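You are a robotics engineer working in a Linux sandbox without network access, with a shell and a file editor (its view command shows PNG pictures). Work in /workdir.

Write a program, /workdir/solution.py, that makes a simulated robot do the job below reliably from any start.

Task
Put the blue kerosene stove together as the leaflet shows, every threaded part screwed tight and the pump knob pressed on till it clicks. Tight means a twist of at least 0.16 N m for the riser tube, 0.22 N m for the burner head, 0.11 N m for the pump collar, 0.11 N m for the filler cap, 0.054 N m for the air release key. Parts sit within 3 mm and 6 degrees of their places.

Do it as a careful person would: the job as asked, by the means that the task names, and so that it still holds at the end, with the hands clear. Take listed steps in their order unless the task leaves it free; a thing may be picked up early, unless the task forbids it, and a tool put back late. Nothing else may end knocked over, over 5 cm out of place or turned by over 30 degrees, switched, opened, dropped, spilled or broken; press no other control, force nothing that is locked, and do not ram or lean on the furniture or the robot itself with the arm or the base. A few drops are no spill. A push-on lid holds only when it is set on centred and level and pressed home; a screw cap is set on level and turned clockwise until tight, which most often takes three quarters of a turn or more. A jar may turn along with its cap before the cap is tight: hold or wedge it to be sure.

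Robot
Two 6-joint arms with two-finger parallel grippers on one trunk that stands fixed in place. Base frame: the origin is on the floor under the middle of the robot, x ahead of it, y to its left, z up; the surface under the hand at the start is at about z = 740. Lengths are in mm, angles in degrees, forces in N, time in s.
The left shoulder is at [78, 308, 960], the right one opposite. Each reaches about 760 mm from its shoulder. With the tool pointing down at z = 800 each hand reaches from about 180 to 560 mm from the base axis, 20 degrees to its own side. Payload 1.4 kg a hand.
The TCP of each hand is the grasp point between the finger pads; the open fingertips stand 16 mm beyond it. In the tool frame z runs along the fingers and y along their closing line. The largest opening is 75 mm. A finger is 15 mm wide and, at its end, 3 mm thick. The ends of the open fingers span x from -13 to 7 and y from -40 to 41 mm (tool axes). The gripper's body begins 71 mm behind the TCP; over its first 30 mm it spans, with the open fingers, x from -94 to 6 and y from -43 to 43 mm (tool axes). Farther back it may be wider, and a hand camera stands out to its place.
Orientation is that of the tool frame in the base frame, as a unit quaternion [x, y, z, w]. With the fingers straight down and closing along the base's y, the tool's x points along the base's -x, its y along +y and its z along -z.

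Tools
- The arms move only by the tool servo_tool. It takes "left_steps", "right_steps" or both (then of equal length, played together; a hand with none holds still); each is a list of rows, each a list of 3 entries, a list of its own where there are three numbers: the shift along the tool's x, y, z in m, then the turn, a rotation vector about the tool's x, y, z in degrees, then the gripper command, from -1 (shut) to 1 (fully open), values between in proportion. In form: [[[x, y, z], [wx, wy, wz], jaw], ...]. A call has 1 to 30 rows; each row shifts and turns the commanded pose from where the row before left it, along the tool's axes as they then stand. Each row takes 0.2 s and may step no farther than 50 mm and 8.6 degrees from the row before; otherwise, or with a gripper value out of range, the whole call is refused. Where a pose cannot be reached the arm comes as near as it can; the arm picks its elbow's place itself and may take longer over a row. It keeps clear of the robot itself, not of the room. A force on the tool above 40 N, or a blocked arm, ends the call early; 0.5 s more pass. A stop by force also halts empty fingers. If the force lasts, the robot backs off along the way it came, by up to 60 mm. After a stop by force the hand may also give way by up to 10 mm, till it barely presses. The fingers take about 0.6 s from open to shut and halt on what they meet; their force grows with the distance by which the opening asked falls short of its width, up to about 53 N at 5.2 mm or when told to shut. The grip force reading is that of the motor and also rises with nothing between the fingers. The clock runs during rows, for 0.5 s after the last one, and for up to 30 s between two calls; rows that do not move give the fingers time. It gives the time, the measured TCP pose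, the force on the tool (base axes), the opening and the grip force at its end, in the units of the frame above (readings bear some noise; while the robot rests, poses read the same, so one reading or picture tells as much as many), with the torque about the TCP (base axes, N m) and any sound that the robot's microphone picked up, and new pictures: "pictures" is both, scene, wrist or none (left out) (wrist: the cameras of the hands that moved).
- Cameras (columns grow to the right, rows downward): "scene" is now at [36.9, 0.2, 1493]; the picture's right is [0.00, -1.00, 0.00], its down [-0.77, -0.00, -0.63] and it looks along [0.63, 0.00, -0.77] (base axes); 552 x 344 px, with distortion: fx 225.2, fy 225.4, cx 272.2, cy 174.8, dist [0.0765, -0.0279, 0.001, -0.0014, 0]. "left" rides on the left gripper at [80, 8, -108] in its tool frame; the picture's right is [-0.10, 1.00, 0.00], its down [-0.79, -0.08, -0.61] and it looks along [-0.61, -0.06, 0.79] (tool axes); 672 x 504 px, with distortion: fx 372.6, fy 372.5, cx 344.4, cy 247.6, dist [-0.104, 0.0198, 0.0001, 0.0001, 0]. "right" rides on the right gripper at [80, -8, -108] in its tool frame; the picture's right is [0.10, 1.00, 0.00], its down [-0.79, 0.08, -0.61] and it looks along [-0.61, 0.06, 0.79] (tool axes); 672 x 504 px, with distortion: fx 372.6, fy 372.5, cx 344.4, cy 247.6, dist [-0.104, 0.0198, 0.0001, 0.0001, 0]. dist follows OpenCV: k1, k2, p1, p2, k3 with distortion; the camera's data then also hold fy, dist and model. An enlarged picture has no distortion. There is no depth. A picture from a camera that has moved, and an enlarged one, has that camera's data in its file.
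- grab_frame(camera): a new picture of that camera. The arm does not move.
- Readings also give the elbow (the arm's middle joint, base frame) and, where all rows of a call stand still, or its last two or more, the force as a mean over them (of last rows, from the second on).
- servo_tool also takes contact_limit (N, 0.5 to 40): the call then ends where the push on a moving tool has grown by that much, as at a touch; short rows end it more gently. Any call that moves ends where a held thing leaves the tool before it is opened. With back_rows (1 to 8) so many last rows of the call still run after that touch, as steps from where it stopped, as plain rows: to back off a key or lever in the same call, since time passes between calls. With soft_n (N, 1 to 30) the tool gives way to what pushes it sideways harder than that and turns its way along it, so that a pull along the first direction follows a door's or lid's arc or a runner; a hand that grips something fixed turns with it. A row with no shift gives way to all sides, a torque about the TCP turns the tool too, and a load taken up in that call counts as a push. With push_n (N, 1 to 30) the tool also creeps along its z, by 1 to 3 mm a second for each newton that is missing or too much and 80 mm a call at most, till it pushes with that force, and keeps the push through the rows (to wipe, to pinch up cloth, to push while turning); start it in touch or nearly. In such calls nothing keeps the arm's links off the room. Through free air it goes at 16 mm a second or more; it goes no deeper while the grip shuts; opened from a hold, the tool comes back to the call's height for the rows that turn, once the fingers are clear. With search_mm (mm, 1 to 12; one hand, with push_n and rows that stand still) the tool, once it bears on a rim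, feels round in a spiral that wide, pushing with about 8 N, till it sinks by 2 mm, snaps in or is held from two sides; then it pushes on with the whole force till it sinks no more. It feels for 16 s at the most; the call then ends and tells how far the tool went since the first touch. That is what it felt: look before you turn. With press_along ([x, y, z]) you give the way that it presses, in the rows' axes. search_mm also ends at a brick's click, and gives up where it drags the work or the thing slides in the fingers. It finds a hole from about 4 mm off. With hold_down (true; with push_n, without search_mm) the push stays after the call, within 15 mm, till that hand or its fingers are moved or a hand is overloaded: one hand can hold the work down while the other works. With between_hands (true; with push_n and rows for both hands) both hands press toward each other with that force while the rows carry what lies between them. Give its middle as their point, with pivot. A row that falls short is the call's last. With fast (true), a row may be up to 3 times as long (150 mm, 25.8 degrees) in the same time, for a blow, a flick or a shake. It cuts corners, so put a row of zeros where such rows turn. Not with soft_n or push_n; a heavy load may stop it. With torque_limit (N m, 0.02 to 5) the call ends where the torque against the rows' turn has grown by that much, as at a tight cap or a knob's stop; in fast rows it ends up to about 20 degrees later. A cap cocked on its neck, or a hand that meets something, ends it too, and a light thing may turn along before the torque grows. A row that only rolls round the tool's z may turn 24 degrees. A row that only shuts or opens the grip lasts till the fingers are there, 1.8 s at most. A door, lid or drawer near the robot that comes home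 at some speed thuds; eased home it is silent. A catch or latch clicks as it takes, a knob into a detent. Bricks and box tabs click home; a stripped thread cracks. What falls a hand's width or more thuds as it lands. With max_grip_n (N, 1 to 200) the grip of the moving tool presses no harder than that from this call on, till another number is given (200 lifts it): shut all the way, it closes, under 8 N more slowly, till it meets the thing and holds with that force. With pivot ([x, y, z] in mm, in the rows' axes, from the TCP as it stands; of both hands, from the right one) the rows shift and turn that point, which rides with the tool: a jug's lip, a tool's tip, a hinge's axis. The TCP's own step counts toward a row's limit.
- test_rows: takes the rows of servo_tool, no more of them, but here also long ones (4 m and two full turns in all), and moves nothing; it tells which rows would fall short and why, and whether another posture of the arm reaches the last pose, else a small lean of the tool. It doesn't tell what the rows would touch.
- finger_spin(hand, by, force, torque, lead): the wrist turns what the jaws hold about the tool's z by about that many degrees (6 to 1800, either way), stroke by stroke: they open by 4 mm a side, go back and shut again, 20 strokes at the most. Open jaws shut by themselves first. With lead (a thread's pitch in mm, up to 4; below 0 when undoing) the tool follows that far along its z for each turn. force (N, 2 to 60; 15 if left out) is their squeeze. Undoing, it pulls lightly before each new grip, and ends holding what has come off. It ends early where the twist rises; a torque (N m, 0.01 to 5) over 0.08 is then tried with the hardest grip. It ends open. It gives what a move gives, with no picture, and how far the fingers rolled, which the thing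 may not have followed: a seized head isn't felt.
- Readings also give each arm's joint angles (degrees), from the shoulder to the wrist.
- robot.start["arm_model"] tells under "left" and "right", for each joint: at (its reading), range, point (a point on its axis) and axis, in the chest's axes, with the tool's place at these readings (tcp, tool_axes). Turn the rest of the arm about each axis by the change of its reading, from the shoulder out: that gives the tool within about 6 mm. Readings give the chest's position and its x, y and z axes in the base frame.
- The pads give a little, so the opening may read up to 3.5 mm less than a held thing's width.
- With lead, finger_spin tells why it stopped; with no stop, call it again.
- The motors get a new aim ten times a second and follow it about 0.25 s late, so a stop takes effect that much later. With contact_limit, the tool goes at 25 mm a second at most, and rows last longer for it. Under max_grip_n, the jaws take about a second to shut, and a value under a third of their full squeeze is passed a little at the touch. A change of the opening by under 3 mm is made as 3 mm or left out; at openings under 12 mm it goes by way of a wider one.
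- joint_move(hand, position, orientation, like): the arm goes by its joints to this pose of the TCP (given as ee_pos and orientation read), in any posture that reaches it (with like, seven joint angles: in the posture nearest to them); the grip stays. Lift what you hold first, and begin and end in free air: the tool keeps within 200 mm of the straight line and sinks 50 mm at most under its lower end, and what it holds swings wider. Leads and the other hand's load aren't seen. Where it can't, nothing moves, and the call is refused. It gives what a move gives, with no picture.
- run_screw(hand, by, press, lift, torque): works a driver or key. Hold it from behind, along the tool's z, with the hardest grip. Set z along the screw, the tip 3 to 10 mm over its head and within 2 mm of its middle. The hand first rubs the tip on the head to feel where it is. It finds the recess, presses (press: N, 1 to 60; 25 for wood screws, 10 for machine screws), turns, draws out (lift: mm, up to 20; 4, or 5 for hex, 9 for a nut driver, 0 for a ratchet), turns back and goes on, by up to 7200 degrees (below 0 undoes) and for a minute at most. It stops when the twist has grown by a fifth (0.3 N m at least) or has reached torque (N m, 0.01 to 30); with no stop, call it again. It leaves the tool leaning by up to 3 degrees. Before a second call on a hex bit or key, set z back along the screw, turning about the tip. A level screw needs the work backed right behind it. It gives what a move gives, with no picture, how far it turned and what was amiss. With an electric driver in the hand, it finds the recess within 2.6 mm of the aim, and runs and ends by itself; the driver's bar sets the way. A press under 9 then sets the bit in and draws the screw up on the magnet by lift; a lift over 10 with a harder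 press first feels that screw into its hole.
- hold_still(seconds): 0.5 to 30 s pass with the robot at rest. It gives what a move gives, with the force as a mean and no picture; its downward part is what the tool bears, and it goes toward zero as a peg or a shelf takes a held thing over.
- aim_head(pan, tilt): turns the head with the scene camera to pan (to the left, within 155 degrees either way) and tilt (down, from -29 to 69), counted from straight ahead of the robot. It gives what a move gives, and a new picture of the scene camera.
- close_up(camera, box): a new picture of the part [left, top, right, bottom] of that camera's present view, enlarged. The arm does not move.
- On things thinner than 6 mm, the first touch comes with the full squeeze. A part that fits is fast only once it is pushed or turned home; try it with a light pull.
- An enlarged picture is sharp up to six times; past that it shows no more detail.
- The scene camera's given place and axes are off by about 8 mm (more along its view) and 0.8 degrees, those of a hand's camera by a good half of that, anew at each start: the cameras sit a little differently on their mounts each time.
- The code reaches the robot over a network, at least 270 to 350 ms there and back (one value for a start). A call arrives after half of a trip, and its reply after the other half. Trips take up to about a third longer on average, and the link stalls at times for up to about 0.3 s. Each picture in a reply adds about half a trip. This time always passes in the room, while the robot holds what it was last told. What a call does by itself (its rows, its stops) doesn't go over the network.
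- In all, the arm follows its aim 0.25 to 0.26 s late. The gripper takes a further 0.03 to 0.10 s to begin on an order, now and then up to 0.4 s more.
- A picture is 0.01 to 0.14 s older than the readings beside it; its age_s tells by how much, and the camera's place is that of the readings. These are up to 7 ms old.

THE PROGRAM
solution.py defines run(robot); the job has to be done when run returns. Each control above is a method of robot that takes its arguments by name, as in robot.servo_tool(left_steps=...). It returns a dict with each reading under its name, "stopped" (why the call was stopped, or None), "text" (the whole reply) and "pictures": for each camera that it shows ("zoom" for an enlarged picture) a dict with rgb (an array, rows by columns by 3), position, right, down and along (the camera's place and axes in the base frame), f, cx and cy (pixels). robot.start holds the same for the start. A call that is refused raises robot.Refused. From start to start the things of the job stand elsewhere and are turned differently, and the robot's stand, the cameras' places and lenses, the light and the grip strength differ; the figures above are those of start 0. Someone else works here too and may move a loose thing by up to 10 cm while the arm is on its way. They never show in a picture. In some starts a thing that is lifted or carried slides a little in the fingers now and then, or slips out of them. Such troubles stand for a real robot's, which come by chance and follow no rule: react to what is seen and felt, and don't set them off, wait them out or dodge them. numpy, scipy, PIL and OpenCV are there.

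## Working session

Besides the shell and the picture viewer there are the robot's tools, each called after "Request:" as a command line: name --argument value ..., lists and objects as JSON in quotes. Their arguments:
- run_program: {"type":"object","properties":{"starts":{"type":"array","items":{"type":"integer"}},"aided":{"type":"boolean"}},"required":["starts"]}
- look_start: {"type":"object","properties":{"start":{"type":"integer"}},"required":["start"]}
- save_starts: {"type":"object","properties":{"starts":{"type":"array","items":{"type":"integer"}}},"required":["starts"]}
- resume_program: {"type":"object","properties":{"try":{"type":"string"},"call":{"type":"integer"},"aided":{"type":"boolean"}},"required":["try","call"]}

Start 0 reads:
time_s: 0.0
left_ee_pos: [287.6, 427.6, 990.8]
left_orientation: [-0.007, 1.0, 0.006, -0.009]
left_wrist_force: [0.4, -0.6, 0.2]
left_wrist_torque: [0.0, -0.03, 0.01]
left_grip_width: 74.9
left_grip_force: 0.0
left_joint angles: [-24.7, 6.7, 0.0, 95.2, 78.7, 91.0, -23.9]
left_elbow: [106.0, 321.0, 1222.1]
right_ee_pos: [233.3, -497.6, 991.4]
right_orientation: [0.009, 1.0, -0.001, -0.006]
right_wrist_force: [-0.3, 0.4, 0.1]
right_wrist_torque: [0.01, 0.0, 0.01]
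right_grip_width: 74.9
right_grip_force: 0.0
right_joint angles: [-42.1, 5.2, 0.0, 96.7, 78.5, 90.5, -41.2]
right_elbow: [93.0, -328.9, 1223.1]
chest position: [-0.1, -0.1, 960.1]
chest axes: [[1.0, 0.0, 0.0], [0.0, 1.0, 0.0], [0.0, 0.0, 1.0]]
head pan, tilt: [0.2, 50.7]
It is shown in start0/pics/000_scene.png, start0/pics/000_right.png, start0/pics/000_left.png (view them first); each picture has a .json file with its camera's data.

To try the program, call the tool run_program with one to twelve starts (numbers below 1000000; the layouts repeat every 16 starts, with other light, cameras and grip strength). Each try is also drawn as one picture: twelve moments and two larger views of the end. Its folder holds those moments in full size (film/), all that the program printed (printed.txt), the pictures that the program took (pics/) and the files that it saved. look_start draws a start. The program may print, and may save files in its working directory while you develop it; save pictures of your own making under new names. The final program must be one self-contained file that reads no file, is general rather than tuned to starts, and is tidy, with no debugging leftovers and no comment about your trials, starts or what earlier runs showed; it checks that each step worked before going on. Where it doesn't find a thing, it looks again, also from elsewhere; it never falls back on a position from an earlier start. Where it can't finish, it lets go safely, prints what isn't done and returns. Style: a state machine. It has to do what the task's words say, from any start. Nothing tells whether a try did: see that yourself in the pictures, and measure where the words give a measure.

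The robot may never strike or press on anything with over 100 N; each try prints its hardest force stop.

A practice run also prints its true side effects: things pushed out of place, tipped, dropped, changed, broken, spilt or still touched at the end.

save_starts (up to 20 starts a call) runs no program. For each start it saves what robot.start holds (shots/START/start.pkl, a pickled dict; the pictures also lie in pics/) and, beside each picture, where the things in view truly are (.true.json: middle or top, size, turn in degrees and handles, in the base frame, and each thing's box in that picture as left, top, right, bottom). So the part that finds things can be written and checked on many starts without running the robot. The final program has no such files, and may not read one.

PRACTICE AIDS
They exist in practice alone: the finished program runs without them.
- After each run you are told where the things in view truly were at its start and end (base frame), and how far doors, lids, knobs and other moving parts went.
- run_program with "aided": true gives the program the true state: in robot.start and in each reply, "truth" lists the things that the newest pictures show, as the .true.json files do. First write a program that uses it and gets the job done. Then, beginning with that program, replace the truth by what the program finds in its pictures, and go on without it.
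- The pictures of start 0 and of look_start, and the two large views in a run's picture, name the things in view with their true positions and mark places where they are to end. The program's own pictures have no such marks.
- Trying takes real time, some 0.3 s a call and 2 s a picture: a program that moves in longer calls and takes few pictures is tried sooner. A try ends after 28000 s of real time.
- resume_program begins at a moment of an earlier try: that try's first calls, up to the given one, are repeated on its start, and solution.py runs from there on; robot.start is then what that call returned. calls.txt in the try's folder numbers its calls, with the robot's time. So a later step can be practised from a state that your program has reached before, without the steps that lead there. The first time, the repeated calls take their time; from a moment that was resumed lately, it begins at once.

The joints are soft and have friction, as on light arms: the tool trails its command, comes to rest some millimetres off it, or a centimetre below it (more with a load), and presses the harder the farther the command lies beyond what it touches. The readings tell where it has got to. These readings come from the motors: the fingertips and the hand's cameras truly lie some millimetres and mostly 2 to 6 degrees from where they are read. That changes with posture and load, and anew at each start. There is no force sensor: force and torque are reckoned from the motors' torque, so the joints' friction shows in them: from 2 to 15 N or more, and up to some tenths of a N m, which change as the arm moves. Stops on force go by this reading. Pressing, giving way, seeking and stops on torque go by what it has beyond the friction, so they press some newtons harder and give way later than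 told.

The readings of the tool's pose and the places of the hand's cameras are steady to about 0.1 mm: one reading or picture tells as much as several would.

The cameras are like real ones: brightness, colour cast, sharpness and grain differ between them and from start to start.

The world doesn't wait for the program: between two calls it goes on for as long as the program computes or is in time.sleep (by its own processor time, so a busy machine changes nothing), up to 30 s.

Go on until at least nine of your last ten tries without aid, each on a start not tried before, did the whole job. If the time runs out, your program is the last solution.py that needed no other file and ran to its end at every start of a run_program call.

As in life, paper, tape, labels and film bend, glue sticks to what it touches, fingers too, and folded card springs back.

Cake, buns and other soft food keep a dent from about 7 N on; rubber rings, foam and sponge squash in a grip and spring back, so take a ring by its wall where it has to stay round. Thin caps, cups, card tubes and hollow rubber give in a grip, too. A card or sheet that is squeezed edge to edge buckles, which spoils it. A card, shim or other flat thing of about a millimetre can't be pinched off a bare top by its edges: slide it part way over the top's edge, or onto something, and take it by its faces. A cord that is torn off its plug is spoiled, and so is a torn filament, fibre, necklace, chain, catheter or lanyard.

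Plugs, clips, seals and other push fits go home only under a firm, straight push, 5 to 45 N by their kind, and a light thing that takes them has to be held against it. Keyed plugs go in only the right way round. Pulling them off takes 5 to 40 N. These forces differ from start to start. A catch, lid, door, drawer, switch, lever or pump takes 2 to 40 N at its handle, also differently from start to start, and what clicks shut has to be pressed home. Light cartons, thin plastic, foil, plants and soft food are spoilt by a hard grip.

```bash
cd /workdir; ls -laR . | head -50; cat start0/pics/*.json; nproc; free -g; python3 -c "import numpy, scipy, cv2, PIL; print(numpy.__version__, scipy.__version__, cv2.__version__, PIL.__version__)"; python3 --version
```

```text
.:
total 16
drwxr-xr-x  4 agent agent 4096 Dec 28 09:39 .
drwxr-xr-x 22 root  root  4096 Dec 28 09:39 ..
drwxr-xr-x  2 agent agent 4096 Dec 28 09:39 pics
drwxr-xr-x  3 agent agent 4096 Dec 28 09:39 start0

./pics:
total 8
drwxr-xr-x 2 agent agent 4096 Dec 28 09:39 .
drwxr-xr-x 4 agent agent 4096 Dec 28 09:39 ..

./start0:
total 12
drwxr-xr-x 3 agent agent 4096 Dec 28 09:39 .
drwxr-xr-x 4 agent agent 4096 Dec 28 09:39 ..
drwxr-xr-x 2 agent agent 4096 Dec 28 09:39 pics

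./start0/pics:
total 1124
drwxr-xr-x 2 agent agent   4096 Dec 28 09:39 .
drwxr-xr-x 3 agent agent   4096 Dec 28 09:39 ..
-rw-r--r-- 1 agent agent    271 Jan  1  1970 000_left.json
-rw-r--r-- 1 agent agent 354235 Jan  1  1970 000_left.png
-rw-r--r-- 1 agent agent    275 Jan  1  1970 000_right.json
-rw-r--r-- 1 agent agent 485237 Jan  1  1970 000_right.png
-rw-r--r-- 1 agent agent    267 Jan  1  1970 000_scene.json
-rw-r--r-- 1 agent agent 284179 Jan  1  1970 000_scene.png
{"position": [209.0, 432.4, 1101.0], "right": [0.085, 0.9963, 0.01], "down": [0.7987, -0.0741, 0.5972], "along": [0.5957, -0.0428, -0.8021], "f": 372.6, "cx": 344.4, "cy": 247.6, "fy": 372.5, "dist": [-0.104, 0.0198, 0.0001, 0.0001, 0], "model": "radial", "age_s": 0.033}{"position": [154.3, -505.3, 1099.1], "right": [-0.0799, 0.9968, -0.0005], "down": [0.7956, 0.0641, 0.6024], "along": [0.6005, 0.0477, -0.7982], "f": 372.6, "cx": 344.4, "cy": 247.6, "fy": 372.5, "dist": [-0.104, 0.0198, 0.0001, 0.0001, 0], "model": "radial", "age_s": 0.051}{"position": [36.9, 0.2, 1493.0], "right": [0.0031, -1.0, 0.0], "down": [-0.7744, -0.0024, -0.6327], "along": [0.6327, 0.002, -0.7744], "f": 225.2, "cx": 272.2, "cy": 174.8, "fy": 225.4, "dist": [0.0765, -0.0279, 0.001, -0.0014, 0], "model": "radial", "age_s": 0.051}2
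               total        used        free      shared  buff/cache   available
Mem:               3           0           3           0           0           3
Swap:              0           0           0
2.3.5 1.16.1 4.12.0 12.3.0
Python 3.13.15
```

View /workdir/start0/pics/000_scene.png

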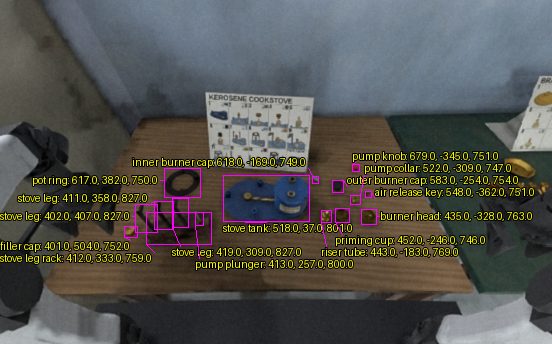

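View /workdir/start0/pics/000_right.png

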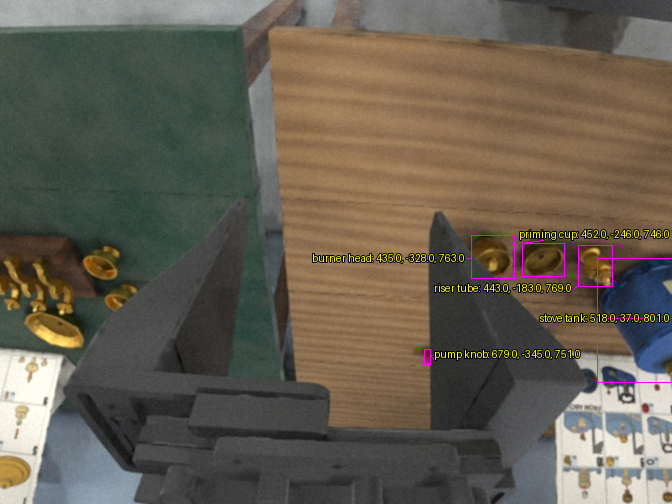

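View /workdir/start0/pics/000_left.png

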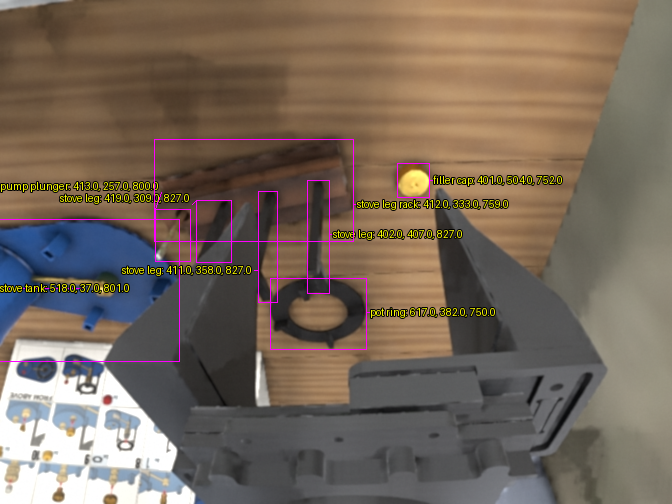

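Request:
save_starts --starts '[0,1,2,3,4,5,6,7,8,9,10,11,12,13,14,15]'

```text
shots/0: start.pkl, pics/000_scene.true.json, pics/000_right.true.json, pics/000_left.true.json
shots/1: start.pkl, pics/000_scene.true.json, pics/000_right.true.json, pics/000_left.true.json
shots/2: start.pkl, pics/000_scene.true.json, pics/000_right.true.json, pics/000_left.true.json
shots/3: start.pkl, pics/000_scene.true.json, pics/000_right.true.json, pics/000_left.true.json
shots/4: start.pkl, pics/000_scene.true.json, pics/000_right.true.json, pics/000_left.true.json
shots/5: start.pkl, pics/000_scene.true.json, pics/000_right.true.json, pics/000_left.true.json
shots/6: start.pkl, pics/000_scene.true.json, pics/000_right.true.json, pics/000_left.true.json
shots/7: start.pkl, pics/000_scene.true.json, pics/000_right.true.json, pics/000_left.true.json
shots/8: start.pkl, pics/000_scene.true.json, pics/000_right.true.json, pics/000_left.true.json
shots/9: start.pkl, pics/000_scene.true.json, pics/000_right.true.json, pics/000_left.true.json
shots/10: start.pkl, pics/000_scene.true.json, pics/000_right.true.json, pics/000_left.true.json
shots/11: start.pkl, pics/000_scene.true.json, pics/000_right.true.json, pics/000_left.true.json
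shots/12: start.pkl, pics/000_scene.true.json, pics/000_right.true.json, pics/000_left.true.json
shots/13: start.pkl, pics/000_scene.true.json, pics/000_right.true.json, pics/000_left.true.json
shots/14: start.pkl, pics/000_scene.true.json, pics/000_right.true.json, pics/000_left.true.json
shots/15: start.pkl, pics/000_scene.true.json, pics/000_right.true.json, pics/000_left.true.json
```

```bash
cd /workdir; cat > solution.py <<'EOF'
import numpy as np, pickle
def run(robot):
    s=robot.start
    print({k:(v if k not in('pictures',) else list(v)) for k,v in s.items()})
    print([m for m in dir(robot) if not m.startswith('_')])
    r=robot.close_up(camera='scene',box=[200,85,320,175])
    print(r['text'])
    print({k:(v if k!='rgb' else v.shape) for k,v in r['pictures']['zoom'].items()})
    r=robot.close_up(camera='scene',box=[200,88,260,130])
    r=robot.close_up(camera='scene',box=[255,88,315,130])
    r=robot.close_up(camera='scene',box=[200,128,260,172])
    r=robot.close_up(camera='scene',box=[255,128,315,172])
    r=robot.close_up(camera='scene',box=[215,160,320,230])
    r=robot.close_up(camera='scene',box=[305,155,395,230])
    r=robot.close_up(camera='scene',box=[115,160,220,250])
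EOF
```

```text
(no output)
```

Request:
run_program --starts '[0]' --aided true

```text
start 0: the program ran to its end; ended at 4 s after 8 calls; force stops 0; side effects: none; picture: runs/002_start0/film.png
truly, at the start (base frame, mm): stove tank middle [518.0, 37.0, 801.0], turned -97.0 degrees; priming cup middle [452.0, -246.0, 746.0], turned -87.0 degrees; inner burner cap middle [618.0, -169.0, 749.0], turned -102.0 degrees; outer burner cap middle [583.0, -254.0, 754.0], turned -79.0 degrees; stove leg middle [402.0, 407.0, 827.0], turned -170.0 degrees; stove leg middle [411.0, 358.0, 827.0], turned -170.0 degrees; stove leg middle [419.0, 309.0, 827.0], turned -170.0 degrees; pot ring middle [617.0, 382.0, 750.0], turned -77.0 degrees; pump plunger middle [413.0, 257.0, 800.0], turned -80.0 degrees; riser tube middle [443.0, -183.0, 769.0], turned -75.0 degrees; burner head middle [435.0, -328.0, 763.0], turned -77.0 degrees; pump collar middle [522.0, -309.0, 747.0], turned -69.0 degrees; pump knob middle [679.0, -345.0, 751.0], turned -121.0 degrees; filler cap middle [401.0, 504.0, 752.0], turned -72.0 degrees; air release key middle [548.0, -362.0, 751.0], turned -83.0 degrees; stove leg rack middle [412.0, 333.0, 759.0], turned -80.0 degrees
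truly, at the end (base frame, mm): stove tank middle [518.0, 37.0, 801.0], turned -97.0 degrees; priming cup middle [452.0, -246.0, 746.0], turned -87.0 degrees; inner burner cap middle [618.0, -169.0, 749.0], turned -102.0 degrees; outer burner cap middle [583.0, -254.0, 754.0], turned -79.0 degrees; stove leg middle [402.0, 407.0, 827.0], turned -170.0 degrees; stove leg middle [411.0, 358.0, 827.0], turned -170.0 degrees; stove leg middle [419.0, 309.0, 827.0], turned -170.0 degrees; pot ring middle [617.0, 382.0, 750.0], turned -77.0 degrees; pump plunger middle [413.0, 257.0, 800.0], turned -80.0 degrees; riser tube middle [443.0, -183.0, 769.0], turned -75.0 degrees; burner head middle [435.0, -328.0, 763.0], turned -77.0 degrees; pump collar middle [522.0, -309.0, 747.0], turned -69.0 degrees; pump knob middle [679.0, -345.0, 751.0], turned -121.0 degrees; filler cap middle [401.0, 504.0, 752.0], turned -72.0 degrees; air release key middle [548.0, -362.0, 751.0], turned -83.0 degrees; stove leg rack middle [412.0, 333.0, 759.0], turned -80.0 degrees
collar', 'centre': [522.0, -309.0, 747.0], 'size': [32.0, 32.0, 15.0], 'yaw': -69.0, 'tilt': 0, 'foot_top_z': [740.0, 755.0]}, {'name': 'pump knob', 'centre': [679.0, -345.0, 751.0], 'size': [26.0, 26.0, 22.0], 'yaw': -121.0, 'tilt': 0, 'foot_top_z': [740.0, 762.0]}, {'name': 'filler cap', 'centre': [401.0, 504.0, 752.0], 'size': [33.0, 33.0, 24.0], 'yaw': -72.0, 'tilt': 0, 'foot_top_z': [740.0, 764.0]}, {'name': 'air release key', 'centre': [548.0, -362.0, 751.0], 'size': [24.0, 15.0, 22.0], 'yaw': -83.0, 'tilt': 0, 'foot_top_z': [740.0, 762.0]}, {'name': 'stove leg rack', 'centre': [412.0, 333.0, 759.0], 'size': [200.0, 85.0, 38.0], 'yaw': -80.0, 'tilt': 0, 'foot_top_z': [740.0, 778.0]}], 'pictures': ['scene', 'right',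 'left'], 'arm_model': {'left': {'at': [-24.72, 6.7, 0.0, 95.2, 78.73, 90.99, -23.93], 'range': [[-148.0, 173.0], [-88.0, 118.0], [0.0, 0.0], [2.0, 175.0], [-88.0, 88.0], [2.0, 178.0], [-118.0, 118.0]], 'point': [[60.0, 300.0, -40.9], [78.2, 308.3, 0.0], [78.2, 308.3, 0.0], [106.2, 321.2, 262.2], [335.2, 426.6, 270.4], [370.3, 442.8, 196.0], [333.8, 426.7, 161.1]], 'axis': [[0.0, 0.0, -1.0], [-0.4182, 0.9084, 0.0], [0.0, 0.0, 0.0], [-0.4182, 0.9084, 0.0], [-0.4182, 0.9084, 0.0], [0.9083, 0.4181, -0.011], [0.0172, -0.0111, 0.9998]], 'slides': [False, False, False, False, False, False, False], 'tcp': [287.6, 427.6, 30.9], 'tool_axes': [[-0.9998, -0.0137, 0.0171], [-0.0135, 0.9998, 0.0113], [-0.0172, 0.0111, -0.9998]]}, 'right': {'at': [-42.12, 5.18, 0.0, 96.7, 78.54, 90.52, -41.16], 'range': [[-148.0, 173.0], [-88.0, 118.0], [0.0, 0.0], [2.0, 175.0], [-88.0, 88.0], [2.0, 178.0], [-118.0, 118.0]], 'point': [[60.0, -300.0, -40.9], [74.9, -313.4, 0.0], [74.9, -313.4, 0.0], [92.5, -329.4, 262.9], [279.5, -498.5, 271.2], [308.4, -524.6, 196.9], [278.7, -498.2, 161.9]], 'axis': [[0.0, 0.0, 1.0], [0.6707, 0.7418, 0.0], [0.0, 0.0, 0.0], [0.6707, 0.7418, 0.0], [0.6707, 0.7418, 0.0], [-0.7417, 0.6706, 0.0074], [-0.0116, -0.0018, -0.9999]], 'slides': [False, False, False, False, False, False, False], 'tcp': [233.2, -497.7, 31.4], 'tool_axes': [[-0.9998, 0.0167, 0.0115], [0.0167, 0.9999, -0.002], [-0.0116, -0.0018, -0.9999]]}}}
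['Refused', 'start']
3.89 times; it has an f, cx and cy of its own
{'position': array([3.690e+01, 2.000e-01, 1.493e+03]), 'right': array([ 0.0031, -1.    ,  0.    ]), 'down': array([-0.7744, -0.0024, -0.6327]), 'along': array([ 0.6327,  0.002 , -0.7744]), 'f': 877.0, 'cx': 322.5, 'cy': 345.5, 'age_s': 0.051, 'rgb': (347, 552, 3)}
```

```bash
cd /workdir; ls -R runs | head -60; cat runs/002_start0/printed.txt | head -c 5000; cat runs/002_start0/calls.txt; cat shots/0/pics/000_scene.true.json
```

```text
runs:
002_start0

runs/002_start0:
calls.txt
film
film.png
pics
printed.txt
solution.py

runs/002_start0/film:
00_0s.png
01_0s.png
02_0s.png
03_0s.png
04_0s.png
05_0s.png
06_4s.png
07_4s.png
08_4s.png
09_4s.png
10_4s.png
11_4s.png

runs/002_start0/pics:
000_left.json
000_left.png
000_right.json
000_right.png
000_scene.json
000_scene.png
001_zoom.json
001_zoom.png
002_zoom.json
002_zoom.png
003_zoom.json
003_zoom.png
004_zoom.json
004_zoom.png
005_zoom.json
005_zoom.png
006_zoom.json
006_zoom.png
007_zoom.json
007_zoom.png
008_zoom.json
008_zoom.png
{'stopped': None, 'text': 'time_s: 0.0\nleft_ee_pos: [287.6, 427.6, 990.8]\nleft_orientation: [-0.007, 1.0, 0.006, -0.009]\nleft_wrist_force: [0.4, -0.6, 0.2]\nleft_wrist_torque: [0.0, -0.03, 0.01]\nleft_grip_width: 74.9\nleft_grip_force: 0.0\nleft_joint angles: [-24.7, 6.7, 0.0, 95.2, 78.7, 91.0, -23.9]\nleft_elbow: [106.0, 321.0, 1222.1]\nright_ee_pos: [233.3, -497.6, 991.4]\nright_orientation: [0.009, 1.0, -0.001, -0.006]\nright_wrist_force: [-0.3, 0.4, 0.1]\nright_wrist_torque: [0.01, 0.0, 0.01]\nright_grip_width: 74.9\nright_grip_force: 0.0\nright_joint angles: [-42.1, 5.2, 0.0, 96.7, 78.5, 90.5, -41.2]\nright_elbow: [93.0, -328.9, 1223.1]\nchest position: [-0.1, -0.1, 960.1]\nchest axes: [[1.0, 0.0, 0.0], [0.0, 1.0, 0.0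], [0.0, 0.0, 1.0]]\nhead pan, tilt: [0.2, 50.7]', 'time_s': 0.0, 'left_ee_pos': [287.6, 427.6, 990.8], 'left_orientation': [-0.007, 1.0, 0.006, -0.009], 'left_wrist_force': [0.4, -0.6, 0.2], 'left_wrist_torque': [0.0, -0.03, 0.01], 'left_grip_width': 74.9, 'left_grip_force': 0.0, 'left_joint angles': [-24.7, 6.7, 0.0, 95.2, 78.7, 91.0, -23.9], 'left_elbow': [106.0, 321.0, 1222.1], 'right_ee_pos': [233.3, -497.6, 991.4], 'right_orientation': [0.009, 1.0, -0.001, -0.006], 'right_wrist_force': [-0.3, 0.4, 0.1], 'right_wrist_torque': [0.01, 0.0, 0.01], 'right_grip_width': 74.9, 'right_grip_force': 0.0, 'right_joint angles': [-42.1, 5.2, 0.0, 96.7, 78.5, 90.5, -41.2], 'right_elbow': [93.0, -328.9, 1223.1], 'chest position': [-0.1, -0.1, 960.1], 'chest axes': [[1.0, 0.0, 0.0], [0.0, 1.0, 0.0], [0.0, 0.0, 1.0]], 'head pan, tilt': [0.2, 50.7], 'truth': [{'name': 'stove tank', 'centre': [518.0, 37.0, 801.0], 'size': [325.0, 188.0, 122.0], 'yaw': -97.0, 'tilt': 0, 'foot_top_z': [740.0, 862.0]}, {'name': 'priming cup', 'centre': [452.0, -246.0, 746.0], 'size': [50.0, 48.0, 13.0], 'yaw': -87.0, 'tilt': 0, 'foot_top_z': [740.0, 753.0]}, {'name': 'inner burner cap', 'centre': [618.0, -169.0, 749.0], 'size': [22.0, 22.0, 18.0], 'yaw': -102.0, 'tilt': 0, 'foot_top_z': [740.0, 758.0]}, {'name': 'outer burner cap', 'centre': [583.0, -254.0, 754.0], 'size': [41.0, 41.0, 28.0], 'yaw': -79.0, 'tilt': 0, 'foot_top_z': [740.0, 768.0]}, {'name': 'stove leg', 'centre': [402.0, 407.0, 827.0], 'size': [37.0, 8.0, 154.0], 'yaw': -170.0, 'tilt': 1, 'foot_top_z': [749.0, 904.0]}, {'name': 'stove leg', 'centre': [411.0, 358.0, 827.0], 'size': [37.0, 8.0, 154.0], 'yaw': -170.0, 'tilt': 1, 'foot_top_z': [749.0, 904.0]}, {'name': 'stove leg', 'centre': [419.0, 309.0, 827.0], 'size': [37.0, 8.0, 154.0],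 'yaw': -170.0, 'tilt': 1, 'foot_top_z': [749.0, 904.0]}, {'name': 'pot ring', 'centre': [617.0, 382.0, 750.0], 'size': [140.0, 140.0, 20.0], 'yaw': -77.0, 'tilt': 0, 'foot_top_z': [740.0, 760.0]}, {'name': 'pump plunger', 'centre': [413.0, 257.0, 800.0], 'size': [15.0, 15.0, 100.0], 'yaw': -80.0, 'tilt': 0, 'foot_top_z': [750.0, 850.0]}, {'name': 'riser tube', 'centre': [443.0, -183.0, 769.0], 'size': [26.0, 29.0, 57.0], 'yaw': -75.0, 'tilt': 0, 'foot_top_z': [740.0, 797.0]}, {'name': 'burner head', 'centre': [435.0, -328.0, 763.0], 'size': [50.0, 50.0, 46.0], 'yaw': -77.0, 'tilt': 0, 'foot_top_z': [740.0, 786.0]}, {'name': 'pump collar', 'centre': [522.0, -309.0, 747.0], 'size': [32.0, 32.0, 15.0], 'yaw': -69.0, 'tilt': 0, 'foot_top_z': [740.0, 755.0]}, {'name': 'pump knob', 'centre': [679.0, -345.0, 751.0], 'size': [26.0, 26.0, 22.0], 'yaw': -121.0, 'tilt': 0, 'foot_top_z': [740.0, 762.0]}, {'name': 'filler cap', 'centre': [401.0, 504.0, 752.0], 'size': [33.0, 33.0, 24.0], 'yaw': -72.0, 'tilt': 0, 'foot_top_z': [740.0, 764.0]}, {'name': 'air release key', 'centre': [548.0, -362.0, 751.0], 'size': [24.0, 15.0, 22.0], 'yaw': -83.0, 'tilt': 0, 'foot_top_z': [740.0, 762.0]}, {'name': 'stove leg rack', 'centre': [412.0, 333.0, 759.0], 'size': [200.0, 85.0, 38.0], 'yaw': -80.0, 'tilt': 0, 'foot_top_z': [740.0, 778.0]}], 'pictures': ['scene', 'right', 'left'], 'arm_model': {'left': {'at': [-24.72, 6.7, 0.0, 95.2, 78.73, 90.99, -23.93], 'range': [[-148.0, 173.0], [-88.0, 118.0], [0.0, 0.0], [2.0, 175.0], [-88.0, 88.0], [2.0, 178.0], [-118.0, 118.0]], 'point': [[60.0, 300.0, -40.9], [78.2, 308.3, 0.0], [78.2, 308.3, 0.0], [106.2, 321.2, 262.2], [335.2, 426.6, 270.4], [370.3, 442.8, 196.0], [333.8, 426.7, 161.1]], 'axis': [[0.0, 0.0, -1.0], [-0.4182, 0.9084, 0.0], [0.0, 0.0, 0.0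], [-0.4182, 0.9084, 0.0], [-0.4182, 0.9084, 0.0], [0.9083, 0.4181, -0.011], [0.0172, -0.0111, 0.9998]], 'slides': [False, False, False, False, False, False, False], 'tcp': [287.6, 427.6, 30.9], 'tool_axes': [[-0.9998, -0.0137, 0.0171], [-0.0135, 0.9998, 0.0113], [-0.0172, 0.0111, -0.9998]]}, 'right': {'at': [-42.12, 5.18, 0.0, 96.7, 78.54, 90.52, -41.16], 'range': [[-148.0, 173.0], [-88.0, 118.0], [0.0, 0.0], [2.0, 175.0], [-88.0, 88.0], [2.0, 178.0], [-118.0, 118.0]], 'point': [[60.0, -300.0, -40.9], [74.9, -313.4, 0.0], [74.9, -313.4, 0.0], [92.5, -329.4, 262.9], [279.5, -498.5, 271.2], [308.4, -524.6, 196.9], [278.7, -498.2, 161.9]], 'axis': [[0.0, 0.1 0.2 s close_up
2 0.7 s close_up
3 1.3 s close_up
4 1.8 s close_up
5 2.3 s close_up
6 2.7 s close_up
7 3.2 s close_up
8 3.7 s close_up
{"time_s": 0.0, "things": [{"name": "stove tank", "centre": [518.0, 37.0, 801.0], "size": [325.0, 188.0, 122.0], "yaw": -97.0, "tilt": 0, "foot_top_z": [740.0, 862.0], "box": [223, 175, 309, 221]}, {"name": "priming cup", "centre": [452.0, -246.0, 746.0], "size": [50.0, 48.0, 13.0], "yaw": -87.0, "tilt": 0, "foot_top_z": [740.0, 753.0], "box": [335, 208, 349, 222]}, {"name": "inner burner cap", "centre": [618.0, -169.0, 749.0], "size": [22.0, 22.0, 18.0], "yaw": -102.0, "tilt": 0, "foot_top_z": [740.0, 758.0], "box": [312, 176, 318, 183]}, {"name": "outer burner cap", "centre": [583.0, -254.0, 754.0], "size": [41.0, 41.0, 28.0], "yaw": -79.0, "tilt": 0, "foot_top_z": [740.0, 768.0], "box": [332, 180, 343, 192]}, {"name": "stove leg", "centre": [402.0, 407.0, 827.0], "size": [37.0, 8.0, 154.0], "yaw": -170.0, "tilt": 1, "foot_top_z": [749.0, 904.0], "box": [135, 204, 157, 232]}, {"name": "stove leg", "centre": [411.0, 358.0, 827.0], "size": [37.0, 8.0, 154.0], "yaw": -170.0, "tilt": 1, "foot_top_z":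 [749.0, 904.0], "box": [154, 201, 173, 229]}, {"name": "stove leg", "centre": [419.0, 309.0, 827.0], "size": [37.0, 8.0, 154.0], "yaw": -170.0, "tilt": 1, "foot_top_z": [749.0, 904.0], "box": [172, 198, 188, 227]}, {"name": "pot ring", "centre": [617.0, 382.0, 750.0], "size": [140.0, 140.0, 20.0], "yaw": -77.0, "tilt": 0, "foot_top_z": [740.0, 760.0], "box": [164, 168, 200, 197]}, {"name": "pump plunger", "centre": [413.0, 257.0, 800.0], "size": [15.0, 15.0, 100.0], "yaw": -80.0, "tilt": 0, "foot_top_z": [750.0, 850.0], "box": [195, 212, 203, 225]}, {"name": "riser tube", "centre": [443.0, -183.0, 769.0], "size": [26.0, 29.0, 57.0], "yaw": -75.0, "tilt": 0, "foot_top_z": [740.0, 797.0], "box": [321, 210, 331, 222]}, {"name": "burner head", "centre": [435.0, -328.0, 763.0], "size": [50.0, 50.0, 46.0], "yaw": -77.0, "tilt": 0, "foot_top_z": [740.0, 786.0], "box": [361, 209, 376, 224]}, {"name": "pump collar", "centre": [522.0, -309.0, 747.0], "size": [32.0, 32.0, 15.0], "yaw": -69.0, "tilt": 0, "foot_top_z": [740.0, 755.0], "box": [350, 195, 360, 204]}, {"name": "pump knob", "centre": [679.0, -345.0, 751.0], "size": [26.0, 26.0, 22.0], "yaw": -121.0, "tilt": 0, "foot_top_z": [740.0, 762.0], "box": [352, 164, 359, 171]}, {"name": "filler cap", "centre": [401.0, 504.0, 752.0], "size": [33.0, 33.0, 24.0], "yaw": -72.0, "tilt": 0, "foot_top_z": [740.0, 764.0], "box": [124, 226, 137, 237]}, {"name": "air release key", "centre": [548.0, -362.0, 751.0], "size": [24.0, 15.0, 22.0], "yaw": -83.0, "tilt": 0, "foot_top_z": [740.0, 762.0], "box": [365, 191, 371, 197]}, {"name": "stove leg rack", "centre": [412.0, 333.0, 759.0], "size": [200.0, 85.0, 38.0], "yaw": -80.0, "tilt": 0, "foot_top_z": [740.0, 778.0], "box": [146, 212, 211, 244]}]}
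```

View /workdir/runs/002_start0/film.png

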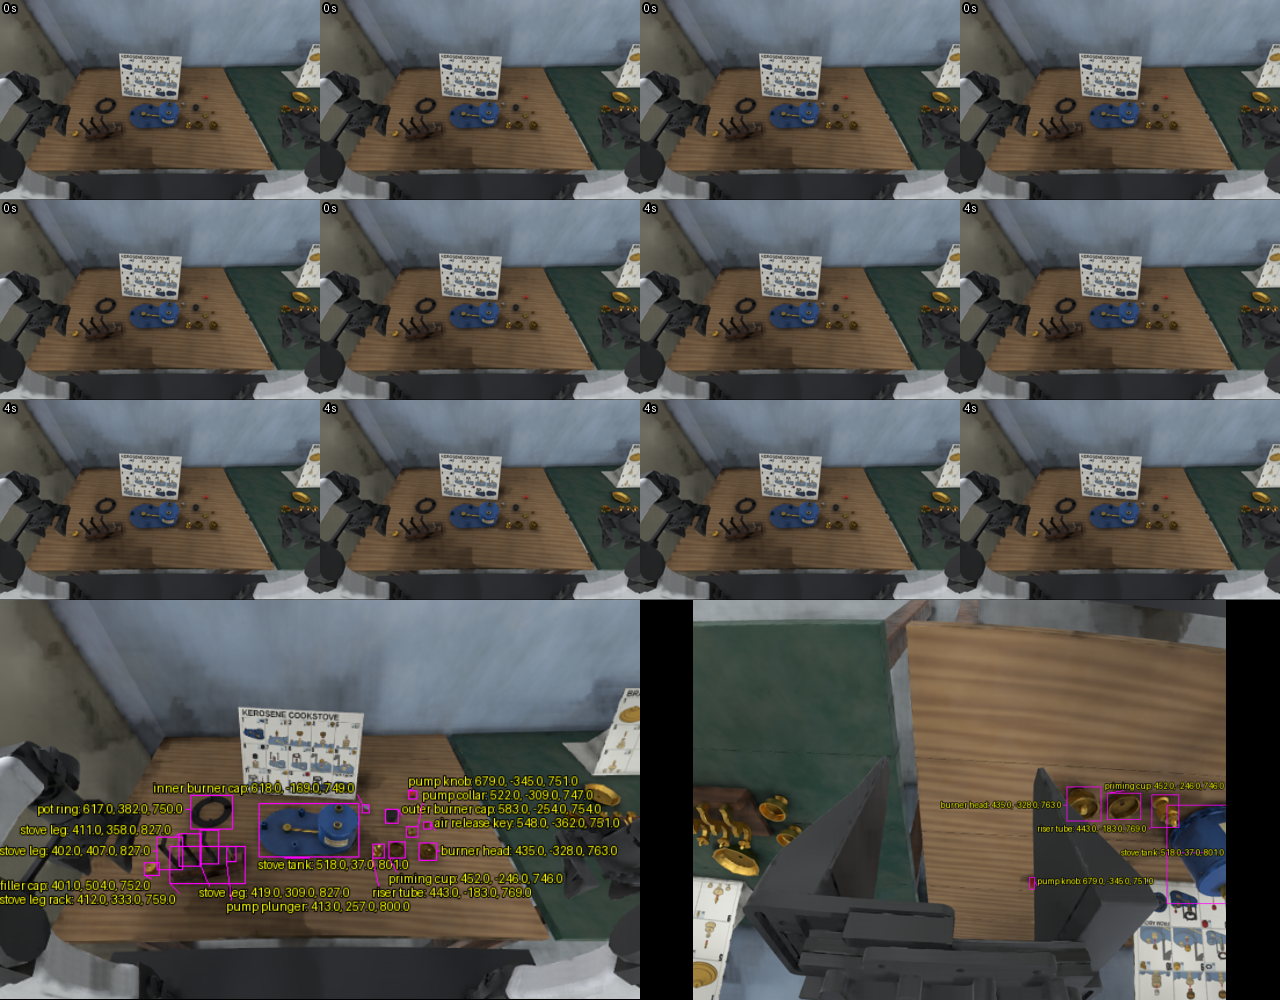

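```bash
cd /workdir; mkdir -p v; cat > mont.py <<'EOF'
import sys, cv2, numpy as np
def mont(files,out,cols=2,scale=1.0,label=True):
    ims=[cv2.imread(f) if isinstance(f,str) else f for f in files]
    ims=[cv2.resize(i,None,fx=scale,fy=scale,interpolation=cv2.INTER_CUBIC if scale>1 else cv2.INTER_AREA) if scale!=1 else i.copy() for i in ims]
    h=max(i.shape[0] for i in ims); w=max(i.shape[1] for i in ims)
    rows=(len(ims)+cols-1)//cols
    M=np.zeros((rows*h,cols*w,3),np.uint8)
    for k,i in enumerate(ims):
        if label and isinstance(files[k],str): cv2.putText(i,files[k].split('/')[-1][:-4],(2,12),0,0.4,(0,255,255),1)
        M[k//cols*h:k//cols*h+i.shape[0],k%cols*w:k%cols*w+i.shape[1]]=i
    cv2.imwrite(out,M)
if __name__=='__main__':
    mont(sys.argv[4:],sys.argv[1],int(sys.argv[2]),float(sys.argv[3]))
EOF
python3 mont.py v/a.png 2 1.4 runs/002_start0/pics/00[2345]_zoom.png; python3 mont.py v/b.png 2 1.4 runs/002_start0/pics/00[1678]_zoom.png
```

```text
(no output)
```

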